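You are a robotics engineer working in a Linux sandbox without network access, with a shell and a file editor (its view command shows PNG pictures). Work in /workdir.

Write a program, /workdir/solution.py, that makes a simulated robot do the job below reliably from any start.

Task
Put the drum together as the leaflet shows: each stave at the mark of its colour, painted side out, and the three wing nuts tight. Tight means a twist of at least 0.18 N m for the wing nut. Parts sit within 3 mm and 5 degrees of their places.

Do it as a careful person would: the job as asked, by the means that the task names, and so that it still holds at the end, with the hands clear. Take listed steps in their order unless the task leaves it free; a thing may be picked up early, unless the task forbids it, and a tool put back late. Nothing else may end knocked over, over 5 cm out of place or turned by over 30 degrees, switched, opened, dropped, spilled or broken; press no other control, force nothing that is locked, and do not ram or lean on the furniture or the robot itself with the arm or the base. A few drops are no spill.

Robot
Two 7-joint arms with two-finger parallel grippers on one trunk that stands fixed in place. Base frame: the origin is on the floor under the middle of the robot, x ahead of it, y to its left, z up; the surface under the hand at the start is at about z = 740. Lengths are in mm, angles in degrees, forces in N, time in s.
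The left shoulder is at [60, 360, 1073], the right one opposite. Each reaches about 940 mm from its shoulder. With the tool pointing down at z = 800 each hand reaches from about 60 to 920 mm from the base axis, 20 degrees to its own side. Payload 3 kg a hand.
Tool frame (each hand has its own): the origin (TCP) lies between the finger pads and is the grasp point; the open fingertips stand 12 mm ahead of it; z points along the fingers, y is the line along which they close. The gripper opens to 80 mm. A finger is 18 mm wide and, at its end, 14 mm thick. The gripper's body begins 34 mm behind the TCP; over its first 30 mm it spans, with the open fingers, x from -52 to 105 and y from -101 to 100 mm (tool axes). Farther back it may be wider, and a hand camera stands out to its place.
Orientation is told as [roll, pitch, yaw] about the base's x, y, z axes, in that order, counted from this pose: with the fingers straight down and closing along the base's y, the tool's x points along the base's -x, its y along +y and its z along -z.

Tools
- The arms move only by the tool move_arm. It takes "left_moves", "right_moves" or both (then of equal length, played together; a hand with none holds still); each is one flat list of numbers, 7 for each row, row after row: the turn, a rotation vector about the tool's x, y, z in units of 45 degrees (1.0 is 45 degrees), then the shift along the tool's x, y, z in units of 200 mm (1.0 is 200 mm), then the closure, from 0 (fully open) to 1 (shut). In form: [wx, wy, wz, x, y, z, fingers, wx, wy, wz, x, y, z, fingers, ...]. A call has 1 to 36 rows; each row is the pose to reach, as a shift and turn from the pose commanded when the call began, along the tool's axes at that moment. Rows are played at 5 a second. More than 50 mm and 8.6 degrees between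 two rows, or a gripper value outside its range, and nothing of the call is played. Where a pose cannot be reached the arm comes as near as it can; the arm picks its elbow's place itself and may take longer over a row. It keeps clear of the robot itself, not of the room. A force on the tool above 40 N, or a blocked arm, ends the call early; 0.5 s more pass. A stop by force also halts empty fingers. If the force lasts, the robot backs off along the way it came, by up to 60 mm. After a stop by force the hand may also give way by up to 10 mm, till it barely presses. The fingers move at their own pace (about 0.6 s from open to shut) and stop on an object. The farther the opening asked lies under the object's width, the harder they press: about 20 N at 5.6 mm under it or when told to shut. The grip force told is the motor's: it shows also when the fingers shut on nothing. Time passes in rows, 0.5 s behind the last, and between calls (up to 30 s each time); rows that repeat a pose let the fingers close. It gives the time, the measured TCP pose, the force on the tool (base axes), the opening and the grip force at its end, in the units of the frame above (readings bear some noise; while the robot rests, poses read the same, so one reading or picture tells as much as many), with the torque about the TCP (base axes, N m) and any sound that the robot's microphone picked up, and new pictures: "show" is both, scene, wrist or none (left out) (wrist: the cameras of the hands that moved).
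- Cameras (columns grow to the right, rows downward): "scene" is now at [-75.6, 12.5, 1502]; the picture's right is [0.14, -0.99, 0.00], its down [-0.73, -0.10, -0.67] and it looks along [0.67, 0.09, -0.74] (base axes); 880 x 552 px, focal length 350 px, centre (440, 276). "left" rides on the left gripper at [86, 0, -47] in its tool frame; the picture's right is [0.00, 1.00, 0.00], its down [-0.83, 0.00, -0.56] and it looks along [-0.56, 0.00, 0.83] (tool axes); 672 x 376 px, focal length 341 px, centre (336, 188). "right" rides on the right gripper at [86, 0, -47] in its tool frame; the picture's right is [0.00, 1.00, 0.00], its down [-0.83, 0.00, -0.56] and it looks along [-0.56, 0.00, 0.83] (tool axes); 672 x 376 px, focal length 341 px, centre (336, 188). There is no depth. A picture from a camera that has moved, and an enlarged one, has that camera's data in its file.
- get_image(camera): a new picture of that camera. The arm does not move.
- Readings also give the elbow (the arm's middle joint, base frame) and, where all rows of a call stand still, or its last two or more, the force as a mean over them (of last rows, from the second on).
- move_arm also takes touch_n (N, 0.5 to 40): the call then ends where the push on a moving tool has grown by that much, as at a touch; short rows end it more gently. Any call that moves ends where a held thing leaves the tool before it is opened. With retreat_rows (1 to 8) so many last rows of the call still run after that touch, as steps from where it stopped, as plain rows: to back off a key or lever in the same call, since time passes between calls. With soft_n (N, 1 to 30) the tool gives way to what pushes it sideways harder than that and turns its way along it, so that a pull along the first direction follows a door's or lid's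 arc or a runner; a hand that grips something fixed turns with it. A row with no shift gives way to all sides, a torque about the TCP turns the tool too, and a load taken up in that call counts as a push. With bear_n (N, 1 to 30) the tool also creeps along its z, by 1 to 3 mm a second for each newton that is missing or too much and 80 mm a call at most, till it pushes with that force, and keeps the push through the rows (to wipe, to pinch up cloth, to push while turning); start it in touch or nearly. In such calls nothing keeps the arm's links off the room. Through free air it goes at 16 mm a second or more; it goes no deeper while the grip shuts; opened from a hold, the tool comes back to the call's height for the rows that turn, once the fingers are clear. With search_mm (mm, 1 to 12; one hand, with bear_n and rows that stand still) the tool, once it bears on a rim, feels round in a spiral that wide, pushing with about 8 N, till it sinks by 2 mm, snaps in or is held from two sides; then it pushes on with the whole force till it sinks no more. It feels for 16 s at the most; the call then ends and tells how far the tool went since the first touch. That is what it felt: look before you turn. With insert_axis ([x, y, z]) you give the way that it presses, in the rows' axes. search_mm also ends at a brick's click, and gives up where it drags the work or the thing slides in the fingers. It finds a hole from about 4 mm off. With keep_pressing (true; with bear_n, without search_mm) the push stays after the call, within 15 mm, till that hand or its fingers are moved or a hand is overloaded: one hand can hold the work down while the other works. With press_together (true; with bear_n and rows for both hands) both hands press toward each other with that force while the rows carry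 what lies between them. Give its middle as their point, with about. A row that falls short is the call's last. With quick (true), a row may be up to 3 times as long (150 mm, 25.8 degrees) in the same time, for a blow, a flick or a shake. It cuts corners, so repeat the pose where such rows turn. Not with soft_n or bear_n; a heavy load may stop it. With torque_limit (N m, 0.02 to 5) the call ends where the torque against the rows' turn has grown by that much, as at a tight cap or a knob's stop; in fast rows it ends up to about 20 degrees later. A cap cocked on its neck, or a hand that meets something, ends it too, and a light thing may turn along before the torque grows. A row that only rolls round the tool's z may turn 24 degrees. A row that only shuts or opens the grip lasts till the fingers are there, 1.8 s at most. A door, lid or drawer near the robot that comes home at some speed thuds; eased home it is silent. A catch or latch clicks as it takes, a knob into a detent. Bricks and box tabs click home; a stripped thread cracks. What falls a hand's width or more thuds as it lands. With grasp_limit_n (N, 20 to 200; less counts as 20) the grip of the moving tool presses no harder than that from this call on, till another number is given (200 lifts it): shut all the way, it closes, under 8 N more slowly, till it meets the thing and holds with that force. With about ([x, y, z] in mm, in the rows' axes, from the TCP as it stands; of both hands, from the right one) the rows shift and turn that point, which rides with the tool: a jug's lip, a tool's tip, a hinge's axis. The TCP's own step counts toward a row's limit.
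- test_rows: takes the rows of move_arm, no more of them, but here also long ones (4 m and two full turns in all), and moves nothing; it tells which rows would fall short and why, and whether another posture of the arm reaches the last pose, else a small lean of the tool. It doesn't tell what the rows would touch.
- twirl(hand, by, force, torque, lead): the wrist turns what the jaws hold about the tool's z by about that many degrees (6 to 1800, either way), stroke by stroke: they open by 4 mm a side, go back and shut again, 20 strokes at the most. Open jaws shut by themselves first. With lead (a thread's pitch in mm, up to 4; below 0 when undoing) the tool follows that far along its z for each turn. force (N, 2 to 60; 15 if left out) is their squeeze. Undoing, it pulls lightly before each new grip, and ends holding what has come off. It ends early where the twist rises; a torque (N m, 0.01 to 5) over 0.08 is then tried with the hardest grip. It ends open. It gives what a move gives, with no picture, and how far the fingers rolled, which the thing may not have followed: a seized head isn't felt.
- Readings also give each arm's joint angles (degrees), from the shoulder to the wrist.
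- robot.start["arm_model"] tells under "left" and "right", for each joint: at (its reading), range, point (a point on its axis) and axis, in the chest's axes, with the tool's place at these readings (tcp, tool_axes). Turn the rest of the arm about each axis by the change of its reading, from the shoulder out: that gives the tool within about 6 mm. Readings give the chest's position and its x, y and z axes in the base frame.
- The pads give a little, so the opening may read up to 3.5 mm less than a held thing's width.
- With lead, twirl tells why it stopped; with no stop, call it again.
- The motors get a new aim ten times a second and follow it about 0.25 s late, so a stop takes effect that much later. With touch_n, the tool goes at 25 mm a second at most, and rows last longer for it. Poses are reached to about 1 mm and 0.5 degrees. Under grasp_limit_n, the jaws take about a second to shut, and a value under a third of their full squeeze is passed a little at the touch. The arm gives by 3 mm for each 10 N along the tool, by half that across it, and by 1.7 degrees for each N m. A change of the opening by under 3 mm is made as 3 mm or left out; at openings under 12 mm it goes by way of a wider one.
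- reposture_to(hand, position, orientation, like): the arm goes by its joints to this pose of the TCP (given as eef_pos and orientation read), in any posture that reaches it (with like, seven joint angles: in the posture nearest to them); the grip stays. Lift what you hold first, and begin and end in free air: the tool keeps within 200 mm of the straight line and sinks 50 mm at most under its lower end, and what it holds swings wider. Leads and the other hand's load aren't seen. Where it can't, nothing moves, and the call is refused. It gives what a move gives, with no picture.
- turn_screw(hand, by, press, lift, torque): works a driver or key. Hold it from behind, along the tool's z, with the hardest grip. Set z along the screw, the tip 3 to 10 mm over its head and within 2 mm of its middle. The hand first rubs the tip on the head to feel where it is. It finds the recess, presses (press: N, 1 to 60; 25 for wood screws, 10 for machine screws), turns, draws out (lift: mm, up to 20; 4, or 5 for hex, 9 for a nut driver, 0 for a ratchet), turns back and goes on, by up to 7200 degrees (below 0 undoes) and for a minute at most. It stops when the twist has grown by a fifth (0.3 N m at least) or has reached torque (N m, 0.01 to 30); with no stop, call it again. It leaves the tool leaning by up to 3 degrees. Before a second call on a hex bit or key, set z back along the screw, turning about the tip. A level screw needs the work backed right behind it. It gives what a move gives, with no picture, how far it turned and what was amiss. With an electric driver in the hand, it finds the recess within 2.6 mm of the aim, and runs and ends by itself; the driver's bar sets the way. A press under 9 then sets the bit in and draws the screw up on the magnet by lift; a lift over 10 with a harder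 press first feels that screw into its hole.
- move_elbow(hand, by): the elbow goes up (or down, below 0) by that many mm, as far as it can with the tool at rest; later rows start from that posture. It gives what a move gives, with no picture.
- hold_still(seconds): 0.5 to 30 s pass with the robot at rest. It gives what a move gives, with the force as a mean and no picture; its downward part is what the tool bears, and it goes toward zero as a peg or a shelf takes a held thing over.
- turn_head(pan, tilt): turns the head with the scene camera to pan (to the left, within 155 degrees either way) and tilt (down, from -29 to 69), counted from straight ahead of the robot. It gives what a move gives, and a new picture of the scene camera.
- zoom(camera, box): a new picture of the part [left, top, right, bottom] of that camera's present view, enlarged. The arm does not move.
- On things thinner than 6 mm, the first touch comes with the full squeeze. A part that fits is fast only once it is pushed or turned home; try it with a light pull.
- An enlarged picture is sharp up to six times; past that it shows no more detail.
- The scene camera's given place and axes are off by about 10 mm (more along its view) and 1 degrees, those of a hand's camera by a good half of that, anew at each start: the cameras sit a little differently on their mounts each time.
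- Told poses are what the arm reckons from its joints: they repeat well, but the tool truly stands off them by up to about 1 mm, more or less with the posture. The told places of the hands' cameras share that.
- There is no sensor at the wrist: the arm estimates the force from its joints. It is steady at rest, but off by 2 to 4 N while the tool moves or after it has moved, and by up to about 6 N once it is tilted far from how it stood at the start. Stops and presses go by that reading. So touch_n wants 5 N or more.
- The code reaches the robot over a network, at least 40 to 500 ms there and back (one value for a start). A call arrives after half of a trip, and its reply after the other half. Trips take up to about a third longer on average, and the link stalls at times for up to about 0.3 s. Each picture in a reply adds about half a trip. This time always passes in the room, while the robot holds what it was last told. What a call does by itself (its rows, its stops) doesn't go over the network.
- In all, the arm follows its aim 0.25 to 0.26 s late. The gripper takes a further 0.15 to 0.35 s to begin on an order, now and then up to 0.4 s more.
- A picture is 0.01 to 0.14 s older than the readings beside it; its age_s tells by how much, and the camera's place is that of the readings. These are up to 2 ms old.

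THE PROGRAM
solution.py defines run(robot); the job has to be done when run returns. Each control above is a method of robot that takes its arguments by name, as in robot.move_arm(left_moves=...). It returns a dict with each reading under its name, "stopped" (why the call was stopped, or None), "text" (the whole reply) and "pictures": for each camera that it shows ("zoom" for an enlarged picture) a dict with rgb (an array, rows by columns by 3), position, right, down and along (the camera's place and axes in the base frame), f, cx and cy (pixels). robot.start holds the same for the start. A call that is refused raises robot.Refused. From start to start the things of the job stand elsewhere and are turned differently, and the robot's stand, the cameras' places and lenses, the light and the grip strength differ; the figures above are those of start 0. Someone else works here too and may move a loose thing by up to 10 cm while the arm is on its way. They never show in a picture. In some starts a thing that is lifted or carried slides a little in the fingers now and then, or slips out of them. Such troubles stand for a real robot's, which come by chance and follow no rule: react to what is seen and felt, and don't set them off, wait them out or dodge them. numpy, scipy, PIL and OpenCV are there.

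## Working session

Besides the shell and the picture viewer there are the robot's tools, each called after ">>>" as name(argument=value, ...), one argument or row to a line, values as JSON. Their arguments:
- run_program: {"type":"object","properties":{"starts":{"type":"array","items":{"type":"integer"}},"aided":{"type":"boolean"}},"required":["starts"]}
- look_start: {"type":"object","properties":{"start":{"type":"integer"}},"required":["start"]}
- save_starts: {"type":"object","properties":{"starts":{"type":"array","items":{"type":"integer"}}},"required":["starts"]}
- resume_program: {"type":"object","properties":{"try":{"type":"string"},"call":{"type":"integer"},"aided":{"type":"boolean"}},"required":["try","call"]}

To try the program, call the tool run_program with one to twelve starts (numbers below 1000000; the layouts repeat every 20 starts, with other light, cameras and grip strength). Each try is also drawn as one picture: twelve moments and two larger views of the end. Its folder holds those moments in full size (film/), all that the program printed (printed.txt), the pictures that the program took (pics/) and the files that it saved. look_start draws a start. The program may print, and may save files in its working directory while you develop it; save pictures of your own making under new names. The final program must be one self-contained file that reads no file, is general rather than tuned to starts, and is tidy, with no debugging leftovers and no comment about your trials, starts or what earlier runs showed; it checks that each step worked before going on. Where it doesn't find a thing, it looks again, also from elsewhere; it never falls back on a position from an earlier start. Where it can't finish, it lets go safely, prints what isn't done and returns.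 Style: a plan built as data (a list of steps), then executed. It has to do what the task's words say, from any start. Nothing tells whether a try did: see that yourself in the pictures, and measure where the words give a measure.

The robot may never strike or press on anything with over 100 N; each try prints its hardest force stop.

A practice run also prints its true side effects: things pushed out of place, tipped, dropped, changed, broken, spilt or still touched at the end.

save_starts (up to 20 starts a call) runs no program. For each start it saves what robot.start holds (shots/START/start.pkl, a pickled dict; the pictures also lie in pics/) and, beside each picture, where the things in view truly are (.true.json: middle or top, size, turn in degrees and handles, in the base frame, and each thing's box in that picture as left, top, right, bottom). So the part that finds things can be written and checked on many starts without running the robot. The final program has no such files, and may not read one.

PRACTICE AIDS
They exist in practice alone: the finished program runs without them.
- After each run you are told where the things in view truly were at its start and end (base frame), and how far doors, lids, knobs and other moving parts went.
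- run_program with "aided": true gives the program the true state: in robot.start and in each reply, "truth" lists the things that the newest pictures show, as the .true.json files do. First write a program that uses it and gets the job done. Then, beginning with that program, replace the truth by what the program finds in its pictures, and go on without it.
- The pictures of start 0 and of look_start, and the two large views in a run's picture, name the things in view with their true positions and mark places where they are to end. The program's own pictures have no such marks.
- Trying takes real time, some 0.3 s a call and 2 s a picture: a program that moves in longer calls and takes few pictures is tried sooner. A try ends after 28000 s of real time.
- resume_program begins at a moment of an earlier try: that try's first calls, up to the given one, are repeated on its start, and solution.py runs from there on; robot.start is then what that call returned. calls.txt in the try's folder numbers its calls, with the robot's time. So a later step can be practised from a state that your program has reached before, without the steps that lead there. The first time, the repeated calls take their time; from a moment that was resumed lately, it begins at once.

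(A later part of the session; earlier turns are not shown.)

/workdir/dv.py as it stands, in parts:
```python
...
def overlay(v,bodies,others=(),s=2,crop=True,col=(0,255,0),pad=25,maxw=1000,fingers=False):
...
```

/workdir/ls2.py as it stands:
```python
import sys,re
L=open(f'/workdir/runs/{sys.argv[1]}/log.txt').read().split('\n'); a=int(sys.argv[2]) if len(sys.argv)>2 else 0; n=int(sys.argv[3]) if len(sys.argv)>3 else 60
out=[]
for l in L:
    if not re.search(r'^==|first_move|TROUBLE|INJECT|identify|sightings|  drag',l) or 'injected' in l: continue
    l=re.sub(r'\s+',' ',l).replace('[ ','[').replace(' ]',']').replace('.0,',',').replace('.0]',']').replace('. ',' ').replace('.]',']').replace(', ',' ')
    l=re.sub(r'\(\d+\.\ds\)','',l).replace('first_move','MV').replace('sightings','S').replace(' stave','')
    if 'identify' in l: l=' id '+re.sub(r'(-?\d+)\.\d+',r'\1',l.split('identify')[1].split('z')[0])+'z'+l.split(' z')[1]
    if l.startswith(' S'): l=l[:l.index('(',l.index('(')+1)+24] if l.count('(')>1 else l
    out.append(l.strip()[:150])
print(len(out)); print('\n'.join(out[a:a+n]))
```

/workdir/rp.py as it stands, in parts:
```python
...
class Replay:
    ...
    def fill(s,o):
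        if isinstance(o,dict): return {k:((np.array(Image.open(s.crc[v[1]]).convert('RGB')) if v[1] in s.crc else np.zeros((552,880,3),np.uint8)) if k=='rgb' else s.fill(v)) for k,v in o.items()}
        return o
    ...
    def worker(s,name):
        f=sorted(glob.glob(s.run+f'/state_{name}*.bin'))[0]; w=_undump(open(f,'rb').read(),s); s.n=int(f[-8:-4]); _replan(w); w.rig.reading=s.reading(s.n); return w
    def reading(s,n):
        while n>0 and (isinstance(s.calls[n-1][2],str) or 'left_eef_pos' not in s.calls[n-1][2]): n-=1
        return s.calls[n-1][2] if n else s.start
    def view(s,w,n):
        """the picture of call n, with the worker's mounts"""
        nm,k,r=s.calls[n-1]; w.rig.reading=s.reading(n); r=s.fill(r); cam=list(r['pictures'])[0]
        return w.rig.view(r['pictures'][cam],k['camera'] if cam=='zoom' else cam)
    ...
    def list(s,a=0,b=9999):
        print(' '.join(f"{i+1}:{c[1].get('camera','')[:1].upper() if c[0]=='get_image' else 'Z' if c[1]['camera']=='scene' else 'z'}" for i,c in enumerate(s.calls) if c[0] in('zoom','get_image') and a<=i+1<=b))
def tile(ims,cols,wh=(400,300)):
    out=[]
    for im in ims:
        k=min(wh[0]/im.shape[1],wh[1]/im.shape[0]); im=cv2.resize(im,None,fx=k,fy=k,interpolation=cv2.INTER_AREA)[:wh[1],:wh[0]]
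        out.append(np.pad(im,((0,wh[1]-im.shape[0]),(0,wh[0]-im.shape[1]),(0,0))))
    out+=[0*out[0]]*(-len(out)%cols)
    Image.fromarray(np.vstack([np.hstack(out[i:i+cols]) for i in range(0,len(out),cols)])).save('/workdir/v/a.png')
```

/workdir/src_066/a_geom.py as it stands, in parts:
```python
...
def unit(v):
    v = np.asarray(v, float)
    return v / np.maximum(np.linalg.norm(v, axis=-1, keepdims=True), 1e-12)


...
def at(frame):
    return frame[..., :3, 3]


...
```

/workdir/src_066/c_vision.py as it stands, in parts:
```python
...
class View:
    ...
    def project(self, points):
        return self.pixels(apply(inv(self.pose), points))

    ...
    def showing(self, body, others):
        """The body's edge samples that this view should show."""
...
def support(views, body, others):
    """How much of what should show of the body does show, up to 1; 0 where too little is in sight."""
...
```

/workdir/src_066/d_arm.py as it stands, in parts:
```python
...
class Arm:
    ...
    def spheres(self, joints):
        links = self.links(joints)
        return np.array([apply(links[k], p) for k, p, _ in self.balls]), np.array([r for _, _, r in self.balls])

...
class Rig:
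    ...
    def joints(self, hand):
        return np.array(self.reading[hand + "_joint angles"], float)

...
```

>>> run_program(
  starts=[160,161,162,163,164,165,166,167,168,169],
)

```text
start 160: the program ran to its end; ended at 2541 s after 1150 calls; force stops 0; side effects: none; picture: runs/067_start160/film.png
truly, at the start (base frame, mm): drum base middle [644.0, 5.0, 840.0], turned -90.0 degrees; red stave middle [709.0, 332.0, 814.0], turned -89.0 degrees; white stave middle [757.0, 255.0, 814.0], turned -89.0 degrees; blue stave middle [805.0, 178.0, 814.0], turned -89.0 degrees; red stave middle [759.0, 177.0, 814.0], turned -89.0 degrees; white stave middle [801.0, 334.0, 814.0], turned -89.0 degrees; blue stave middle [711.0, 254.0, 814.0], turned -89.0 degrees; red stave middle [803.0, 256.0, 814.0], turned -89.0 degrees; white stave middle [713.0, 176.0, 814.0], turned -89.0 degrees; blue stave middle [755.0, 333.0, 814.0], turned -89.0 degrees; bearing ring middle [538.0, -213.0, 750.0], turned -95.0 degrees; drum head middle [754.0, -229.0, 751.0], turned -95.0 degrees; tension hoop middle [544.0, 266.0, 748.0], turned -60.0 degrees; buffer middle [421.0, -178.0, 746.0], turned -21.0 degrees; buffer middle [482.0, 12.0, 746.0], turned -109.0 degrees; buffer middle [473.0, -97.0, 746.0], turned 31.0 degrees
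truly, at the end (base frame, mm): drum base middle [626.0, 0.0, 840.0], turned -104.0 degrees; red stave middle [550.0, 19.0, 820.0], turned -104.0 degrees; white stave middle [555.0, -25.0, 820.0], turned -64.0 degrees; blue stave middle [587.0, -55.0, 820.0], turned -23.0 degrees; blue stave middle [575.0, 55.0, 820.0], turned -144.0 degrees; red stave middle [658.0, 50.0, 820.0], turned 136.0 degrees; white stave middle [618.0, 68.0, 820.0], turned 176.0 degrees; bearing ring middle [614.0, 4.0, 889.0], turned -152.0 degrees; drum head middle [614.0, 3.0, 905.0], turned -82.0 degrees; tension hoop middle [626.0, 0.0, 911.0], turned -104.0 degrees; buffer middle [709.0, -20.0, 925.0], turned -101.0 degrees; buffer middle [544.0, -67.0, 925.0], turned 136.0 degrees; buffer middle [586.0, 99.0, 925.0], turned 104.0 degrees; wing nut middle [709.0, -20.0, 943.0], turned -19.0 degrees; wing nut middle [586.0, 99.0, 943.0], turned 121.0 degrees; wing nut middle [544.0, -68.0, 943.0], turned -74.0 degrees
the red stave slipped from the fingers
the white stave slipped from the fingers
the hoop slipped from the fingers
The drum is put together.

start 161: the program ran to its end; ended at 2426 s after 1307 calls; force stops 0; side effects: none; picture: runs/067_start161/film.png
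truly, at the start (base frame, mm): drum base middle [598.0, 55.0, 840.0], turned -90.0 degrees; red stave middle [635.0, 384.0, 814.0], turned -92.0 degrees; white stave middle [678.0, 304.0, 814.0], turned -92.0 degrees; blue stave middle [721.0, 225.0, 814.0], turned -92.0 degrees; red stave middle [676.0, 226.0, 814.0], turned -92.0 degrees; white stave middle [727.0, 381.0, 814.0], turned -92.0 degrees; blue stave middle [632.0, 306.0, 814.0], turned -92.0 degrees; red stave middle [724.0, 303.0, 814.0], turned -92.0 degrees; white stave middle [630.0, 228.0, 814.0], turned -92.0 degrees; blue stave middle [681.0, 382.0, 814.0], turned -92.0 degrees; bearing ring middle [477.0, -169.0, 750.0], turned 93.0 degrees; drum head middle [675.0, -150.0, 751.0], turned -90.0 degrees; tension hoop middle [483.0, 323.0, 748.0], turned -90.0 degrees; buffer middle [482.0, -291.0, 746.0], turned -161.0 degrees; buffer middle [401.0, -306.0, 746.0], turned -173.0 degrees; buffer middle [523.0, -333.0, 746.0], turned 19.0 degrees
truly, at the end (base frame, mm): drum base middle [600.0, 60.0, 840.0], turned -107.0 degrees; white stave middle [528.0, 38.0, 820.0], turned -66.0 degrees; blue stave middle [552.0, 117.0, 820.0], turned -146.0 degrees; red stave middle [526.0, 82.0, 820.0], turned -106.0 degrees; white stave middle [595.0, 128.0, 820.0], turned 173.0 degrees; blue stave middle [559.0, 6.0, 820.0], turned -27.0 degrees; bearing ring middle [587.0, 64.0, 889.0], turned 32.0 degrees; drum head middle [586.0, 63.0, 905.0], turned -90.0 degrees; tension hoop middle [599.0, 60.0, 911.0], turned -107.0 degrees; buffer middle [515.0, -4.0, 925.0], turned -174.0 degrees; buffer middle [682.0, 36.0, 925.0], turned -136.0 degrees; buffer middle [565.0, 161.0, 925.0], turned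 37.0 degrees; wing nut middle [564.0, 160.0, 943.0], turned 131.0 degrees; wing nut middle [682.0, 35.0, 943.0], turned -123.0 degrees; wing nut middle [515.0, -4.0, 942.0], turned -67.0 degrees; red lunch pot middle [446.0, 670.0, 767.0], turned -90.0 degrees
the blue stave slipped from the fingers
the blue stave is not where it was
The drum is put together.

start 162: the program ran to its end; ended at 2453 s after 1187 calls; force stops 0; side effects: none; picture: runs/067_start162/film.png
truly, at the start (base frame, mm): drum base middle [644.0, 5.0, 840.0], turned -90.0 degrees; red stave middle [662.0, 339.0, 814.0], turned -88.0 degrees; white stave middle [710.0, 263.0, 814.0], turned -88.0 degrees; blue stave middle [759.0, 187.0, 814.0], turned -88.0 degrees; red stave middle [713.0, 185.0, 814.0], turned -88.0 degrees; white stave middle [754.0, 342.0, 814.0], turned -88.0 degrees; blue stave middle [664.0, 261.0, 814.0], turned -88.0 degrees; red stave middle [756.0, 265.0, 814.0], turned -88.0 degrees; white stave middle [667.0, 183.0, 814.0], turned -88.0 degrees; blue stave middle [708.0, 341.0, 814.0], turned -88.0 degrees; bearing ring middle [509.0, -199.0, 750.0], turned -92.0 degrees; drum head middle [725.0, -200.0, 751.0], turned -90.0 degrees; tension hoop middle [551.0, 268.0, 748.0], turned -65.0 degrees; buffer middle [689.0, -380.0, 746.0], turned -172.0 degrees; buffer middle [619.0, -331.0, 746.0], turned -56.0 degrees; buffer middle [459.0, 31.0, 746.0], turned 85.0 degrees
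truly, at the end (base frame, mm): drum base middle [650.0, 4.0, 840.0], turned -102.0 degrees; white stave middle [579.0, -23.0, 820.0], turned -62.0 degrees; blue stave middle [612.0, -53.0, 820.0], turned -22.0 degrees; red stave middle [656.0, -54.0, 820.0], turned 18.0 degrees; blue stave middle [596.0, 58.0, 820.0], turned -142.0 degrees; red stave middle [573.0, 20.0, 820.0], turned -102.0 degrees; white stave middle [639.0, 72.0, 820.0], turned 177.0 degrees; bearing ring middle [636.0, 7.0, 889.0], turned -137.0 degrees; drum head middle [637.0, 7.0, 905.0], turned -130.0 degrees; tension hoop middle [649.0, 5.0, 911.0], turned -102.0 degrees; buffer middle [606.0, 102.0, 925.0], turned -131.0 degrees; buffer middle [733.0, -13.0, 925.0], turned -48.0 degrees; buffer middle [570.0, -65.0, 925.0], turned -30.0 degrees; wing nut middle [733.0, -14.0, 943.0], turned -25.0 degrees; wing nut middle [606.0, 101.0, 943.0], turned 93.0 degrees; wing nut middle [570.0, -66.0, 943.0], turned -72.0 degrees
the hoop slipped from the fingers
the nut slipped from the fingers
the nut slipped from the fingers
the nut slipped from the fingers
The drum is put together.

start 163: the program ran to its end; ended at 1603 s after 975 calls; force stops 0; side effects: none; picture: runs/067_start163/film.png
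truly, at the start (base frame, mm): drum base middle [644.0, 5.0, 840.0], turned -90.0 degrees; red stave middle [672.0, 350.0, 814.0], turned -100.0 degrees; white stave middle [703.0, 265.0, 814.0], turned -100.0 degrees; blue stave middle [735.0, 180.0, 814.0], turned -100.0 degrees; red stave middle [690.0, 188.0, 814.0], turned -100.0 degrees; white stave middle [762.0, 334.0, 814.0], turned -100.0 degrees; blue stave middle [658.0, 273.0, 814.0], turned -100.0 degrees; red stave middle [749.0, 257.0, 814.0], turned -100.0 degrees; white stave middle [645.0, 196.0, 814.0], turned -100.0 degrees; blue stave middle [717.0, 342.0, 814.0], turned -100.0 degrees; bearing ring middle [536.0, -220.0, 750.0], turned -179.0 degrees; drum head middle [725.0, -200.0, 751.0], turned -90.0 degrees; tension hoop middle [544.0, 267.0, 748.0], turned -60.0 degrees; buffer middle [461.0, -354.0, 746.0], turned -69.0 degrees; buffer middle [419.0, -261.0, 746.0], turned -5.0 degrees; buffer middle [853.0, -296.0, 746.0], turned 162.0 degrees
truly, at the end (base frame, mm): drum base middle [642.0, -1.0, 840.0], turned -106.0 degrees; red stave middle [676.0, 47.0, 820.0], turned 133.0 degrees; white stave middle [570.0, -23.0, 820.0], turned -66.0 degrees; blue stave middle [600.0, -55.0, 820.0], turned -26.0 degrees; blue stave middle [594.0, 56.0, 820.0], turned -147.0 degrees; red stave middle [567.0, 21.0, 820.0], turned -107.0 degrees; white stave middle [637.0, 66.0, 820.0], turned 173.0 degrees; bearing ring middle [629.0, 2.0, 889.0], turned -150.0 degrees; drum head middle [631.0, 2.0, 905.0], turned -90.0 degrees; tension hoop middle [642.0, -1.0, 911.0], turned -107.0 degrees; buffer middle [606.0, 99.0, 925.0], turned -22.0 degrees; buffer middle [723.0, -25.0, 925.0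], turned 44.0 degrees; buffer middle [557.0, -65.0, 925.0], turned -167.0 degrees; wing nut middle [606.0, 99.0, 943.0], turned 13.0 degrees; wing nut middle [724.0, -26.0, 943.0], turned -8.0 degrees; wing nut middle [557.0, -66.0, 943.0], turned 69.0 degrees
The drum is put together.

start 164: the program ran to its end; ended at 1610 s after 998 calls; force stops 0; side effects: none; picture: runs/067_start164/film.png
truly, at the start (base frame, mm): drum base middle [576.0, 108.0, 840.0], turned 4.0 degrees; red stave middle [658.0, 425.0, 814.0], turned -86.0 degrees; white stave middle [709.0, 350.0, 814.0], turned -86.0 degrees; blue stave middle [761.0, 276.0, 814.0], turned -86.0 degrees; red stave middle [715.0, 272.0, 814.0], turned -86.0 degrees; white stave middle [750.0, 431.0, 814.0], turned -86.0 degrees; blue stave middle [664.0, 347.0, 814.0], turned -86.0 degrees; red stave middle [755.0, 353.0, 814.0], turned -86.0 degrees; white stave middle [669.0, 269.0, 814.0], turned -86.0 degrees; blue stave middle [704.0, 428.0, 814.0], turned -86.0 degrees; bearing ring middle [513.0, -131.0, 750.0], turned -82.0 degrees; drum head middle [709.0, -111.0, 751.0], turned -93.0 degrees; tension hoop middle [508.0, 364.0, 748.0], turned 5.0 degrees; buffer middle [483.0, -259.0, 746.0], turned -51.0 degrees; buffer middle [527.0, -274.0, 746.0], turned -11.0 degrees; buffer middle [597.0, -264.0, 746.0], turned 176.0 degrees
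truly, at the end (base frame, mm): drum base middle [575.0, 102.0, 840.0], turned -10.0 degrees; red stave middle [523.0, 129.0, 820.0], turned -130.0 degrees; blue stave middle [562.0, 151.0, 820.0], turned -170.0 degrees; white stave middle [605.0, 144.0, 820.0], turned 150.0 degrees; blue stave middle [524.0, 47.0, 820.0], turned -50.0 degrees; red stave middle [562.0, 25.0, 820.0], turned -10.0 degrees; white stave middle [508.0, 88.0, 820.0], turned -90.0 degrees; bearing ring middle [573.0, 87.0, 889.0], turned -93.0 degrees; drum head middle [573.0, 88.0, 905.0], turned -162.0 degrees; tension hoop middle [574.0, 101.0, 911.0], turned -10.0 degrees; buffer middle [648.0, 25.0, 925.0], turned -84.0 degrees; buffer middle [479.0, 55.0, 925.0], turned 78.0 degrees; buffer middle [589.0, 186.0, 924.0], turned -141.0 degrees; wing nut middle [589.0, 186.0, 942.0], turned -146.0 degrees; wing nut middle [649.0, 25.0, 943.0], turned -154.0 degrees; wing nut middle [480.0, 54.0, 943.0], turned 95.0 degrees
The drum is put together.

start 165: the program ran to its end; ended at 3411 s after 1045 calls; force stops 0; side effects: none; picture: runs/067_start165/film.png
truly, at the start (base frame, mm): drum base middle [644.0, 5.0, 840.0], turned -90.0 degrees; red stave middle [714.0, 356.0, 814.0], turned -87.0 degrees; white stave middle [764.0, 281.0, 814.0], turned -87.0 degrees; blue stave middle [815.0, 205.0, 814.0], turned -87.0 degrees; red stave middle [769.0, 203.0, 814.0], turned -87.0 degrees; white stave middle [806.0, 361.0, 814.0], turned -87.0 degrees; blue stave middle [718.0, 278.0, 814.0], turned -87.0 degrees; red stave middle [810.0, 283.0, 814.0], turned -87.0 degrees; white stave middle [723.0, 200.0, 814.0], turned -87.0 degrees; blue stave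 middle [760.0, 359.0, 814.0], turned -87.0 degrees; bearing ring middle [525.0, -210.0, 750.0], turned -90.0 degrees; drum head middle [712.0, -200.0, 751.0], turned 1.0 degrees; tension hoop middle [544.0, 267.0, 748.0], turned -60.0 degrees; buffer middle [506.0, -331.0, 746.0], turned 77.0 degrees; buffer middle [583.0, -321.0, 746.0], turned -165.0 degrees; buffer middle [571.0, -361.0, 746.0], turned -162.0 degrees
truly, at the end (base frame, mm): drum base middle [644.0, 5.0, 840.0], turned -90.0 degrees; red stave middle [662.0, 61.0, 820.0], turned 151.0 degrees; white stave middle [488.0, -58.0, 745.0], turned -84.0 degrees; blue stave middle [815.0, 205.0, 814.0], turned -87.0 degrees; red stave middle [566.0, 5.0, 820.0], turned -90.0 degrees; white stave middle [806.0, 361.0, 814.0], turned -87.0 degrees; blue stave middle [718.0, 278.0, 814.0], turned -87.0 degrees; red stave middle [493.0, -56.0, 756.0], turned -85.0 degrees; white stave middle [723.0, 200.0, 814.0], turned -87.0 degrees; blue stave middle [760.0, 359.0, 814.0], turned -87.0 degrees; bearing ring middle [525.0, -210.0, 750.0], turned -90.0 degrees; drum head middle [712.0, -200.0, 751.0], turned 1.0 degrees; tension hoop middle [544.0, 267.0, 748.0], turned -60.0 degrees; buffer middle [506.0, -331.0, 746.0], turned 77.0 degrees; buffer middle [583.0, -321.0, 746.0], turned -165.0 degrees; buffer middle [571.0, -361.0, 746.0], turned -162.0 degrees
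the red stave slipped from the fingers
the red stave is not to be found
the red stave is not to be found
the red stave is not to be found
the red stave is not to be found
the red stave is not to be found
the red stave is not to be found
the red stave is not to be found
Not done: red stave, white stave, white stave, white stave, blue stave, blue stave, blue stave, ring, head, hoop, buffer, buffer, buffer, nut, nut, nut, running down of the nuts, tightening of the nuts

start 166: the program ran to its end; ended at 1419 s after 761 calls; force stops 0; side effects: tambora nut0 is still touched; picture: runs/067_start166/film.png
truly, at the start (base frame, mm): drum base middle [594.0, 155.0, 840.0], turned -90.0 degrees; red stave middle [630.0, 485.0, 814.0], turned -99.0 degrees; white stave middle [662.0, 400.0, 814.0], turned -99.0 degrees; blue stave middle [695.0, 316.0, 814.0], turned -99.0 degrees; red stave middle [650.0, 323.0, 814.0], turned -99.0 degrees; white stave middle [720.0, 470.0, 814.0], turned -99.0 degrees; blue stave middle [617.0, 408.0, 814.0], turned -99.0 degrees; red stave middle [708.0, 393.0, 814.0], turned -99.0 degrees; white stave middle [604.0, 331.0, 814.0], turned -99.0 degrees; blue stave middle [675.0, 477.0, 814.0], turned -99.0 degrees; bearing ring middle [481.0, -42.0, 750.0], turned -90.0 degrees; drum head middle [675.0, -50.0, 751.0], turned -90.0 degrees; tension hoop middle [494.0, 417.0, 748.0], turned -60.0 degrees; buffer middle [368.0, -99.0, 746.0], turned -19.0 degrees; buffer middle [529.0, -174.0, 746.0], turned -11.0 degrees; buffer middle [485.0, -177.0, 746.0], turned 71.0 degrees
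truly, at the end (base frame, mm): drum base middle [378.0, 601.0, 956.0], turned -86.0 degrees; drum head middle [324.0, 597.0, 997.0], turned -125.0 degrees; tension hoop middle [332.0, 597.0, 1011.0], turned -86.0 degrees; buffer middle [391.0, 601.0, 1076.0], turned 122.0 degrees; wing nut middle [380.0, 601.0, 1091.0], turned -154.0 degrees; wing nut middle [259.0, 679.0, 998.0], turned -174.0 degrees; carrier lid middle [520.0, 618.0, 754.0], turned -90.0 degrees
the hoop slipped from the fingers
the drum is not where it was
the base is not where it was
the base is not where it was
the base is not where it was
the base is not where it was
the base is not where it was
the base is not where it was
Not done: tightening of the nuts

start 167: the program ran to its end; ended at 1786 s after 997 calls; force stops 0; side effects: none; picture: runs/067_start167/film.png
truly, at the start (base frame, mm): drum base middle [634.0, 9.0, 840.0], turned -88.0 degrees; red stave middle [688.0, 351.0, 814.0], turned -84.0 degrees; white stave middle [742.0, 279.0, 814.0], turned -84.0 degrees; blue stave middle [797.0, 206.0, 814.0], turned -84.0 degrees; red stave middle [751.0, 201.0, 814.0], turned -84.0 degrees; white stave middle [779.0, 361.0, 814.0], turned -84.0 degrees; blue stave middle [696.0, 273.0, 814.0], turned -84.0 degrees; red stave middle [788.0, 284.0, 814.0], turned -84.0 degrees; white stave middle [705.0, 196.0, 814.0], turned -84.0 degrees; blue stave middle [733.0, 356.0, 814.0], turned -84.0 degrees; bearing ring middle [528.0, -200.0, 750.0], turned 174.0 degrees; drum head middle [723.0, -208.0, 751.0], turned -91.0 degrees; tension hoop middle [537.0, 289.0, 748.0], turned -93.0 degrees; buffer middle [702.0, -336.0, 746.0], turned 180.0 degrees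; buffer middle [762.0, -326.0, 746.0], turned 159.0 degrees; buffer middle [455.0, -342.0, 746.0], turned -172.0 degrees
truly, at the end (base frame, mm): drum base middle [648.0, 9.0, 840.0], turned -115.0 degrees; white stave middle [574.0, -2.0, 820.0], turned -75.0 degrees; blue stave middle [599.0, -38.0, 820.0], turned -35.0 degrees; red stave middle [577.0, 42.0, 820.0], turned -115.0 degrees; blue stave middle [608.0, 73.0, 820.0], turned -155.0 degrees; red stave middle [642.0, -49.0, 820.0], turned 5.0 degrees; bearing ring middle [635.0, 14.0, 889.0], turned 103.0 degrees; drum head middle [636.0, 14.0, 905.0], turned -70.0 degrees; tension hoop middle [647.0, 9.0, 911.0], turned -115.0 degrees; buffer middle [554.0, -42.0, 925.0], turned -175.0 degrees; buffer middle [625.0, 113.0, 925.0], turned -121.0 degrees; wing nut middle [725.0, -26.0, 943.0], turned 67.0 degrees; wing nut middle [626.0, 114.0, 943.0], turned -64.0 degrees; wing nut middle [555.0, -42.0, 943.0], turned 96.0 degrees; red lunch pot middle [496.0, 620.0, 767.0], turned -90.0 degrees; carrier lid middle [570.0, 468.0, 754.0], turned -90.0 degrees
The drum is put together.

start 168: the program ran to its end; ended at 1809 s after 997 calls; force stops 0; side effects: none; picture: runs/067_start168/film.png
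truly, at the start (base frame, mm): drum base middle [644.0, 5.0, 840.0], turned -90.0 degrees; red stave middle [693.0, 340.0, 814.0], turned -97.0 degrees; white stave middle [729.0, 257.0, 814.0], turned -97.0 degrees; blue stave middle [764.0, 173.0, 814.0], turned -97.0 degrees; red stave middle [719.0, 179.0, 814.0], turned -97.0 degrees; white stave middle [784.0, 328.0, 814.0], turned -97.0 degrees; blue stave middle [683.0, 263.0, 814.0], turned -97.0 degrees; red stave middle [774.0, 251.0, 814.0], turned -97.0 degrees; white stave middle [673.0, 185.0, 814.0], turned -97.0 degrees; blue stave middle [739.0, 334.0, 814.0], turned -97.0 degrees; bearing ring middle [535.0, -199.0, 750.0], turned -85.0 degrees; drum head middle [725.0, -200.0, 751.0], turned -90.0 degrees; tension hoop middle [544.0, 266.0, 748.0], turned -60.0 degrees; buffer middle [537.0, -321.0, 746.0], turned -121.0 degrees; buffer middle [483.0, -360.0, 746.0], turned -167.0 degrees; buffer middle [696.0, -384.0, 746.0], turned 42.0 degrees
truly, at the end (base frame, mm): drum base middle [653.0, -4.0, 840.0], turned -109.0 degrees; white stave middle [580.0, -23.0, 820.0], turned -69.0 degrees; blue stave middle [609.0, -56.0, 820.0], turned -28.0 degrees; blue stave middle [607.0, 56.0, 820.0], turned -148.0 degrees; red stave middle [579.0, 21.0, 820.0], turned -109.0 degrees; white stave middle [650.0, 64.0, 820.0], turned 171.0 degrees; bearing ring middle [641.0, 1.0, 889.0], turned -150.0 degrees; drum head middle [641.0, 1.0, 905.0], turned -93.0 degrees; tension hoop middle [652.0, -3.0, 911.0], turned -109.0 degrees; buffer middle [621.0, 99.0, 925.0], turned -95.0 degrees; buffer middle [733.0, -31.0, 925.0], turned -148.0 degrees; buffer middle [565.0, -64.0, 925.0], turned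 42.0 degrees; wing nut middle [565.0, -65.0, 943.0], turned 101.0 degrees; wing nut middle [733.0, -32.0, 943.0], turned -84.0 degrees; wing nut middle [621.0, 98.0, 943.0], turned 116.0 degrees; red lunch pot middle [496.0, 620.0, 767.0], turned -90.0 degrees
The drum is put together.

start 169: the program ran to its end; ended at 1584 s after 964 calls; force stops 0; side effects: none; picture: runs/067_start169/film.png
truly, at the start (base frame, mm): drum base middle [583.0, 109.0, 840.0], turned -92.0 degrees; red stave middle [645.0, 437.0, 814.0], turned -98.0 degrees; white stave middle [680.0, 353.0, 814.0], turned -98.0 degrees; blue stave middle [715.0, 270.0, 814.0], turned -98.0 degrees; red stave middle [669.0, 276.0, 814.0], turned -98.0 degrees; white stave middle [736.0, 424.0, 814.0], turned -98.0 degrees; blue stave middle [634.0, 360.0, 814.0], turned -98.0 degrees; red stave middle [726.0, 347.0, 814.0], turned -98.0 degrees; white stave middle [624.0, 282.0, 814.0], turned -98.0 degrees; blue stave middle [691.0, 431.0, 814.0], turned -98.0 degrees; bearing ring middle [457.0, -108.0, 750.0], turned -98.0 degrees; drum head middle [675.0, -100.0, 751.0], turned -90.0 degrees; tension hoop middle [494.0, 366.0, 748.0], turned -60.0 degrees; buffer middle [535.0, -236.0, 746.0], turned -28.0 degrees; buffer middle [736.0, -260.0, 746.0], turned -64.0 degrees; buffer middle [466.0, -258.0, 746.0], turned 75.0 degrees
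truly, at the end (base frame, mm): drum base middle [581.0, 109.0, 840.0], turned -102.0 degrees; white stave middle [511.0, 82.0, 820.0], turned -62.0 degrees; blue stave middle [529.0, 163.0, 820.0], turned -142.0 degrees; blue stave middle [544.0, 53.0, 820.0], turned -22.0 degrees; red stave middle [505.0, 126.0, 820.0], turned -102.0 degrees; white stave middle [571.0, 177.0, 820.0], turned 178.0 degrees; bearing ring middle [568.0, 112.0, 889.0], turned -154.0 degrees; drum head middle [569.0, 111.0, 905.0], turned -87.0 degrees; tension hoop middle [580.0, 109.0, 911.0], turned -103.0 degrees; buffer middle [500.0, 40.0, 925.0], turned 15.0 degrees; buffer middle [538.0, 207.0, 925.0], turned 42.0 degrees; buffer middle [664.0, 91.0, 925.0], turned 95.0 degrees; wing nut middle [538.0, 207.0, 943.0], turned 108.0 degrees; wing nut middle [501.0, 39.0, 943.0], turned -72.0 degrees; wing nut middle [664.0, 91.0, 943.0], turned -33.0 degrees; red lunch pot middle [446.0, 720.0, 767.0], turned -90.0 degrees
The drum is put together.
```

```bash
cd /workdir && grep -n "drum is not where" -B14 -A4 runs/067_start166/log.txt | cut -c1-230; echo; python ls2.py 067_start165 0 28 | cut -c1-190
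```

```text
742-  track_drag 0.06 [581.63 166.57 739.73   0.01   0.07  -7.43] (1.4s)
743-  # 694 l 17  t 1342.7 [681.7, 153.9, 987.4] [-0.2, -0.1, -60.8] F [-1.3, 0.2, -0.4] M [-0.11, -0.19, -0.04] w 54.0 0.2 
744-== step 19 tightening of the nuts call 694 t 1342.7
745-  # 695 l 18  t 1347.2 [379.8, 599.8, 1100.5] [0.0, -0.2, -0.1] F [-1.0, 0.3, 0.2] M [0.03, -0.16, -0.08] w 54.0 0.1 
746-  # 696 l 16  t 1351.4 [680.9, 154.1, 1099.3] [-0.5, 0.2, -61.3] F [-2.4, 1.1, 0.3] M [-0.19, -0.4, -0.15] w 54.0 0.1 
747-  # 697 l 4  t 1352.9 [680.5, 154.2, 987.9] [0.2, -0.2, -61.3] F [-1.5, 0.3, 0.6] M [-0.05, -0.11, -0.06] w 54.0 0.0 
748-  track_base [581.43 166.45 739.52   0.    -0.    -7.22] sup [0.7, 0.27] scene off [-0.09 -0.16 -0.15 -0.   -0.01 -0.02] (0.3s)
749-  spot nut 0.7 at [679.83 153.36 930.76] moved [ 0.19 -0.65  0.03] [-0.05 -0.03 -0.38] (0.1s)
750-  # 700 l 2  t 1355.1 [679.9, 153.9, 975.6] [0.2, -0.3, -61.2] F [-1.5, 0.1, 1.5] M [-0.02, -0.17, -0.01] w 54.0 0.1 
751-  # 701 l 8 {'touch_n': 7.0} t 1357.4 [679.8, 153.7, 945.3] [-0.2, 0.4, -61.8] F [-1.4, 0.8, 1.7] M [-0.12, -0.19, -0.06] w 54.0 0.1 
752-  # 702 l 2  t 1358.5 [679.7, 153.5, 945.7] [-0.2, 0.3, -61.8] F [-1.4, 0.9, 1.8] M [-0.11, -0.18, -0.06] w 54.0 0.0 
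753-  # 703 l 4  t 1360.0 [679.4, 153.6, 945.1] [0.2, 0.1, 6.7] F [-1.6, 0.2, -0.1] M [0.04, -0.23, -0.15] w 54.0 0.0 
754-  # 704 l 2  t 1361.2 [679.2, 154.1, 946.7] [0.2, 0.1, 6.3] F [-1.3, 0.0, -0.8] M [0.05, -0.21, -0.12] w 54.0 0.0 
755-  # 705 l 2  t 1362.9 [679.4, 154.3, 946.7] [0.2, 0.1, 6.3] F [-1.8, -0.3, -0.7] M [0.09, -0.27, -0.12] w 15.0 35.0 
756:!! TROUBLE the drum is not where it was
757-== survey call 706 t 1362.9
758-  # 707 l 19  t 1369.4 [380.8, 600.7, 1099.2] [-0.3, 0.1, -0.1] F [-2.6, -0.2, -13.2] M [0.0, -0.25, -0.06] w 14.7 35.2 
759-!! TROUBLE the base is not where it was
760-== survey call 716 t 1369.4

149
S ring 1 area [640 60] [(0.55 [525 -210 750]) (0.36 [712 -196 750]) (0
id  ring [525 -209 740 -0 -0 1] z [-0.01 0 1] y [-0.02 1 -0]
S hoop 1 area [640 60] [(0.77 [533 260 749]) (0.37 [704 -198 750]) (0
id  hoop [533 260 740 -0 0 29] z [0 0 1] y [-0.5 0.87 -0]
S head 1 area [640 60] [(0.57 [712 -200 750]) (0.43 [711 -193 750]) (0
id  head [711 -199 740 -0 0 0] z [0.01 0 1] y [-0 1 -0]
S buffer 1 area [640 60] [(0.84 [507 -331 746]) (0.84 [583 -322 746]) (0
id  buffer [506 -330 740 -0 0 174] z [-0 0 1] y [-0.09 -1 0]
id  buffer [583 -321 739 -0 0 49] z [-0 0 1] y [-0.77 0.64 -0]
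id  buffer [571 -360 740 0 0 34] z [0.01 -0.01 1] y [-0.56 0.83 0.01]
S nut 1 area [640 60] [(0.58 [676 -320 748]) (0.56 [914 -279 748]) (0
id  nut [674 -311 748 59 74 -60] z [0.22 -0.98 0.01] y [0.98 0.22 -0]
id  nut [916 -287 748 -81 60 81] z [-0.29 0.96 -0.01] y [-0.96 -0.29 -0]
id  nut [635 -385 748 -113 26 111] z [-0.9 0.44 -0.02] y [-0.44 -0.9 -0.01]
== step 0 red call 26 t 41.0
MV red [715 356 880 0 0 93] 2.41 left grasp [0 0 -4 0 12 0] seat
== step 1 red call 47 t 93.3
MV red [769 203 880 0 0 93] 1.79 left grasp [0 0 -4 -19 0 179] seat
== step 2 red call 70 t 130.3
MV red [811 283 880 0 0 93] 2.48 left grasp [0 0 -4 -19 0 179] seat
!! TROUBLE the red slipped from the fingers
== survey call 78 t 144.4
S 3 area [630 5] [(0.23 [874 110 769]) (0.2 [760 285 814]) (0.1
S 3 area [779 239] [(0.59 [772 280 826]) (0.24 [719 489 762]) (0.
S 6 area [772 280] [(0.64 [755 280 817]) (0.61 [772 280 826]) (0.
id  [754 278 888 -11 -12 95] z [-0.26 -0.03 0.97] y [-0.96 -0.1 -0.26]
== step 2 red call 106 t 214.1
MV red [755 278 889 -11 -13 95] 3.64 left grasp [0 8 -3 28 -27 87] ('stage' [425 -67 788 -52 -58 83])
```

```bash
cd /workdir && cat > t84.py <<'E'
from rp import *
R=Replay('067_start166'); R.list(685,712)
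w=R.worker('99_0706')
vs=[R.view(w,c) for c in (699,706)]
print([(R.calls[c-1][0],R.calls[c-1][1]) for c in (698,699,706)])
for v in vs:
    v.mount=w.bench.at_drum
    print(len(v.showing(w.bench.base,w.bench.bodies)),support([v],w.bench.base,w.bench.bodies))
tile([overlay(v,[w.bench.base],pad=60) for v in vs],2,(700,500))
E
python t84.py; python ls2.py 067_start165 28 60 | grep -v "^S" | cut -c1-190 | head -40
```

```text
687:Z 693:Z 698:L 699:Z 706:Z 708:Z 709:Z 710:Z 711:Z 712:Z
[('get_image', {'camera': 'left'}), ('zoom', {'camera': 'scene', 'box': [356.8783423835972, 180.48222477649665, 575.4254082668621, 317.5708388305446]}), ('zoom', {'camera': 'scene', 'box': [356.8487262006224, 180.6258829409063, 575.3895097891113, 317.7105562827767]})]
392 0.6971776534099968
251 0.41034792713909984
149
== survey call 122 t 275.8
!! TROUBLE the red is not to be found
== survey call 333 t 953.5
== step 2 red call 467 t 1425.7
!! TROUBLE the red is not to be found
== survey call 467 t 1425.7
== step 2 red call 589 t 1832.1
!! TROUBLE the red is not to be found
== survey call 589 t 1832.1
```

View /workdir/v/a.png

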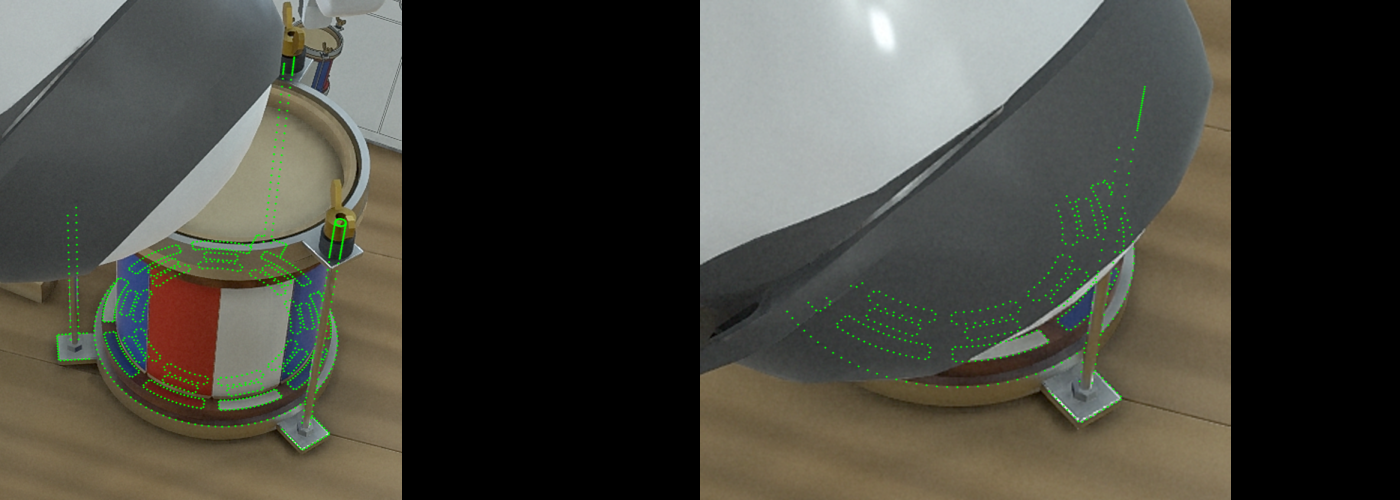

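```bash
cd /workdir && cat src/c_vision.py | sed -n 1,215p
```

```text
# ---------------------------------------------------------------- vision

ROUND, WALLED, SMALL = ("ring", "head", "buffer"), ("ring", "head", "hoop"), ("buffer", "nut")


class Body:
    """A thing with a shape. Its pose is in the base frame, or in the tool's frame while a hand holds it."""

    def __init__(self, kind, shape, frame, hand=None):
        self.kind, self.shape, self.pose, self.hand = kind, shape, frame, hand
        self.colour, self.known, self.placed, self.covered = None, True, False, False

    @property
    def name(self):
        return f"{self.colour} {self.kind}" if self.colour else self.kind


class Mount:
    """How a camera truly sits, from where it is told to be and in its own axes."""

    def __init__(self, frame=np.eye(4)):
        self.pose = frame


class View:
    """A picture, with the poses of the tools, and the fingers and arms as they stood at its time."""

    def __init__(self, picture, mount, tools=None, fingers=(), arms=()):
        self.rgb = np.asarray(picture["rgb"])
        self.f, self.centre = float(picture["f"]), np.array([picture["cx"], picture["cy"]], float)
        u, _, v = np.linalg.svd(np.column_stack([picture[k] for k in ("right", "down", "along")]))
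        self.told, self.mount, self.tools = pose(picture["position"], u @ v), mount, tools or {}
        self.fingers, self.arms = list(fingers), list(arms)
        self.size = np.array(self.rgb.shape[1::-1])
        self.image = cv2.GaussianBlur(np.sqrt(self.rgb.astype(np.float32) + 8) * 20, (0, 0), 0.6)
        self.fields, self.explained = {}, None

    @property
    def pose(self):
        return self.told @ self.mount.pose

    def carrier(self, body):
        return self.tools[body.hand] if body.hand else np.eye(4)

    def pixels(self, local):
        return self.centre + self.f * local[..., :2] / np.maximum(local[..., 2:], 1)

    def project(self, points):
        return self.pixels(apply(inv(self.pose), points))

    def inside(self, pixels, margin=3):
        return ((pixels > margin) & (pixels < self.size - margin)).all(-1)

    def rays(self, pixels):
        flat = (np.asarray(pixels, float) - self.centre) / self.f
        return np.concatenate([flat, np.ones_like(flat[..., :1])], -1) @ self.pose[:3, :3].T

    def on_level(self, pixels, height):
        rays = self.rays(pixels)
        return at(self.pose) + rays * (height - self.pose[2, 3]) / np.minimum(rays[..., 2:], -1e-3)

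    def scale(self, point):
        """Pixels to the mm at that point."""
        return self.f / max(apply(inv(self.pose), point)[2], 30)

    def read(self, image, pixels):
        spots = (np.clip(pixels, -9, 9000) - 0.5).astype(np.float32)
        return cv2.remap(image, spots[..., 0], spots[..., 1], cv2.INTER_LINEAR, borderMode=cv2.BORDER_REPLICATE)

    def edge_map(self):
        """The picture's edges, with their direction as a doubled angle, so that clutter cancels."""
        slopes = [cv2.Sobel(cv2.GaussianBlur(self.image, (0, 0), 0.9), cv2.CV_16S, *order, scale=2) for order in ((1, 0), (0, 1))]
        xx, yy, xy = (np.einsum("ijk,ijk->ij", slopes[a], slopes[b], dtype=np.float32) / 768 for a, b in ((0, 0), (1, 1), (0, 1)))
        power = np.sqrt(xx + yy) + 1e-6
        floor = max(2.5 * float(np.median(power[::3, ::3])), 1.2)
        weight = (cv2.Canny(*slopes, 16 * floor, 24 * floor, L2gradient=True) > 0) * np.minimum(1, power / (2 * floor)) / power ** 2
        edges = np.dstack([(xx - yy) * weight, 2 * xy * weight])
        if self.explained is not None:
            edges[(edges * self.explained).sum(2) > 60 * np.hypot(edges[..., 0], edges[..., 1])] = 0
        return edges

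    def field(self, blur):
        """Nearness to the edges."""
        blur = round(1.3 ** round(np.log(max(blur, 1)) / np.log(1.3)), 2)
        if blur not in self.fields:
            edges = self.fields[0] if self.fields else self.edge_map()
            field = cv2.GaussianBlur(edges, (0, 0), blur) * np.float32(2.5 * blur)
            field /= np.maximum(1, np.hypot(field[..., :1], field[..., 1:]))
            self.fields = {**dict(list(self.fields.items())[-2:]), 0: edges, blur: field}
        return self.fields[blur]

    def agreement(self, points, blur):
        """How well each row of points, which lie along a straight line, runs along the picture's edges."""
        pixels = self.project(points)
        near = self.read(self.field(blur * self.scale(points[len(points) // 2, 0])), pixels)
        return ((near * doubled(pixels[:, -1:] - pixels[:, :1])).sum(2) * self.inside(pixels)).mean(1)

    def discount(self, bodies, others, width=1.2):
        """From now on, leaves out the picture's edges that lie within that width of these bodies' edges."""
        self.fields, self.explained = {}, np.zeros(self.rgb.shape[:2] + (2,), np.int8)
        for body in bodies:
            edges, frame = self.showing(body, others), self.carrier(body) @ body.pose
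            ends = [self.project(apply(frame, edges[:, 0] + by * edges[:, 1])) for by in (-3, 3)]
            thickness = max(round(2 * width * self.scale(apply(frame, body.shape.cloud.mean(0)))), 2)
            for first, last, way in zip(*(np.int32(16 * end - 8).tolist() for end in ends), doubled(ends[1] - ends[0])):
                cv2.line(self.explained, first, last, (100 * way).tolist(), thickness, shift=4)

    def discounted(self, body, edges):
        """Which of the body's edge samples run along edges that are left out."""
        if self.explained is None:
            return np.zeros(len(edges), bool)
        first, last = (self.project(apply(self.carrier(body) @ body.pose, edges[:, 0] + by * edges[:, 1])) for by in (0, 1))
        columns, rows = np.clip(first, 0, self.size - 1).astype(int).T
        return (self.explained[rows, columns] * doubled(last - first)).sum(1) > 60

    def hidden(self, points, bodies, own=None):
        """Which points lie behind the solids of these bodies or behind the robot."""
        eye, out = at(self.pose), np.zeros(len(points), bool)
        for body in list(bodies) + self.fingers + self.arms:
            if not body.shape.solids or not body.known or not len(points):
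                continue
            back = inv(self.carrier(body) @ body.pose)
            planes = np.concatenate(body.shape.solids)
            first = np.cumsum([0] + [len(s) for s in body.shape.solids[:-1]])
            source = apply(back, eye)
            rays = apply(back, points) - source
            middle = body.shape.cloud.mean(0)
            size = np.linalg.norm(body.shape.cloud - middle, axis=1).max() + 3
            near = np.linalg.norm(np.cross(unit(rays), middle - source), axis=1) < size
            if near.any():
                room = -planes[:, 3] - planes[:, :3] @ source - (0.3 if body is own else 0)
                slope = rays[near] @ planes[:, :3].T
                reach = room / np.where(abs(slope) < 1e-9, 1e-9, slope)
                enter = np.maximum.reduceat(np.where(slope <= -1e-9, reach, 0), first, 1)
                leave = np.minimum.reduceat(np.where(slope > -1e-9, reach, 0.997), first, 1)
                out[near] |= (np.maximum(enter, 0) < np.minimum(leave, 0.997)).any(1)
        return out

    def showing(self, body, others):
        """The body's edge samples that this view should show."""
        frame = self.carrier(body) @ body.pose
        edges = body.shape.edges
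        keep = facing(edges, body.shape.smooth, apply(inv(frame), at(self.pose)))
        local = apply(inv(self.pose) @ frame, edges[:, 0])
        edges = edges[keep & self.inside(self.pixels(local)) & (local[:, 2] > 20)]
        blockers = [b for b in others if b is not body] + [body]
        return edges[~self.hidden(apply(frame, edges[:, 0]), blockers, body)]

    def colour(self, points, others=()):
        """The middling colour at those of the points that are in sight, or None."""
        pixels = self.project(points)
        pixels = pixels[self.inside(pixels) & ~self.hidden(points, others)]
        return np.median(self.read(self.rgb, pixels[None])[0], 0) if len(pixels) > 2 else None


def doubled(along):
    """The doubled angle of the normal to a way in the picture, as a unit vector."""
    u, v = np.moveaxis(unit(along), -1, 0)
    return np.stack([v * v - u * u, -2 * u * v], -1)


def facing(edges, smooth, eyes):
    """Which edge samples can show from each eye, all in the shape's own frame."""
    first, second = (eyes @ edges[:, k].T > (edges[:, 0] * edges[:, k]).sum(1) for k in (2, 3))
    return np.where(smooth, first != second, first | second)


def tint(rgb):
    """Log ratios of red and of blue to green."""
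    logs = np.log(np.asarray(rgb, np.float32) + 4)
    return logs[..., [0, 2]] - logs[..., 1:2]


PAINTS = {"red": (1.15, -0.2), "blue": (-0.35, 0.58), "white": (0.0, -0.06), "wood": (0.22, -0.42)}


def paint_map(rgb):
    """For each colour, the number of the paint that it is most like."""
    return np.linalg.norm(tint(rgb)[..., None, :] - np.array(list(PAINTS.values()), np.float32), axis=-1).argmin(-1)


def paint_of(rgb):
    return None if rgb is None else list(PAINTS)[paint_map(rgb)]


def scores(view, body, frames, blur, edges=None, most=160):
    """For each pose of the body, how well its edges lie on the picture's, from -1 to 1.

    Without edges, those are taken that face the camera in each pose.
    """
    world = view.carrier(body) @ frames
    free = edges is None
    if free:
        edges = body.shape.edges[~body.shape.smooth]
    edges = edges[np.random.default_rng(0).permutation(len(edges))[:most]].astype(np.float32)
    out = np.zeros(len(frames))
    if len(edges) < 6 or not len(frames):
        return out
    field = view.field(blur * view.scale(apply(world[len(world) // 2], edges[:, 0].mean(0))))
    for start in range(0, len(frames), 2000):
        local = (inv(view.pose) @ world[start:start + 2000]).astype(np.float32)
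        points = local[:, :3, :3] @ edges[:, 0].T + local[:, :3, 3:]
        ways = local[:, :3, :3] @ edges[:, 1].T
        du, dv = (ways[:, k] * points[:, 2] - points[:, k] * ways[:, 2] for k in (0, 1))
        pixels = view.pixels(points.transpose(0, 2, 1))
        seen = facing(edges, False, at(inv(local))) if free else np.ones(du.shape, bool)
        use = seen & view.inside(pixels) & (points[:, 2] > 20)
        near = view.read(field, pixels)
        agree = (near[..., 0] * (dv * dv - du * du) - near[..., 1] * 2 * du * dv) / (du * du + dv * dv + 1e-6)
        out[start:start + 2000] = (agree * use).sum(1) / np.maximum(use.sum(1), 0.5 * seen.sum(1) + 1)
    return out


def peaks(frames, values, count, apart, points):
    """The best poses, leaving out those that carry the points to within apart of a better one."""
```

```bash
cd /workdir && cat > t84.py <<'E'
from rp import *
R=Replay('067_start166')
w=R.worker('99_0706')
ims=[]
for c in 687,693,699,706:
    v=R.view(w,c); arm=w.rig.arms['left']; j=w.rig.joints('left'); print(j, w.rig.reading['left_elbow'])
    im=np.ascontiguousarray(R.fill(R.calls[c-1][2])['pictures']['zoom']['rgb']).copy()
    im=cv2.copyMakeBorder(im,300,0,400,0,cv2.BORDER_CONSTANT)
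    cs,rs=arm.spheres(j); cam=at(v.pose)
    for p,r in zip(cs,rs):
        d=unit(p-cam); a=unit(np.cross(d,Z)); b=np.cross(d,a); t=np.linspace(0,6.3,60)[:,None]
        px=v.project(p+r*(a*np.cos(t)+b*np.sin(t)))+[400,300]
        cv2.polylines(im,[px.astype(np.int32)],True,(255,0,0),3)
    ims.append(im)
tile(ims,2,(700,470))
E
python t84.py
```

```text
[-133.   -29.4  147.5  101.8   18.7   54.4 -207.5] [239.9, 232.9, 1314.0]
[-127.5  -31.4  140.9  101.7   23.4   55.2 -170.1] [235.0, 217.9, 1309.0]
[-113.9  -36.8  122.2   98.5   34.3   64.   -63.5] [215.0, 183.0, 1300.0]
[-109.2  -47.6  114.8   99.    47.1   65.8   -2.5] [214.9, 142.1, 1261.1]
```

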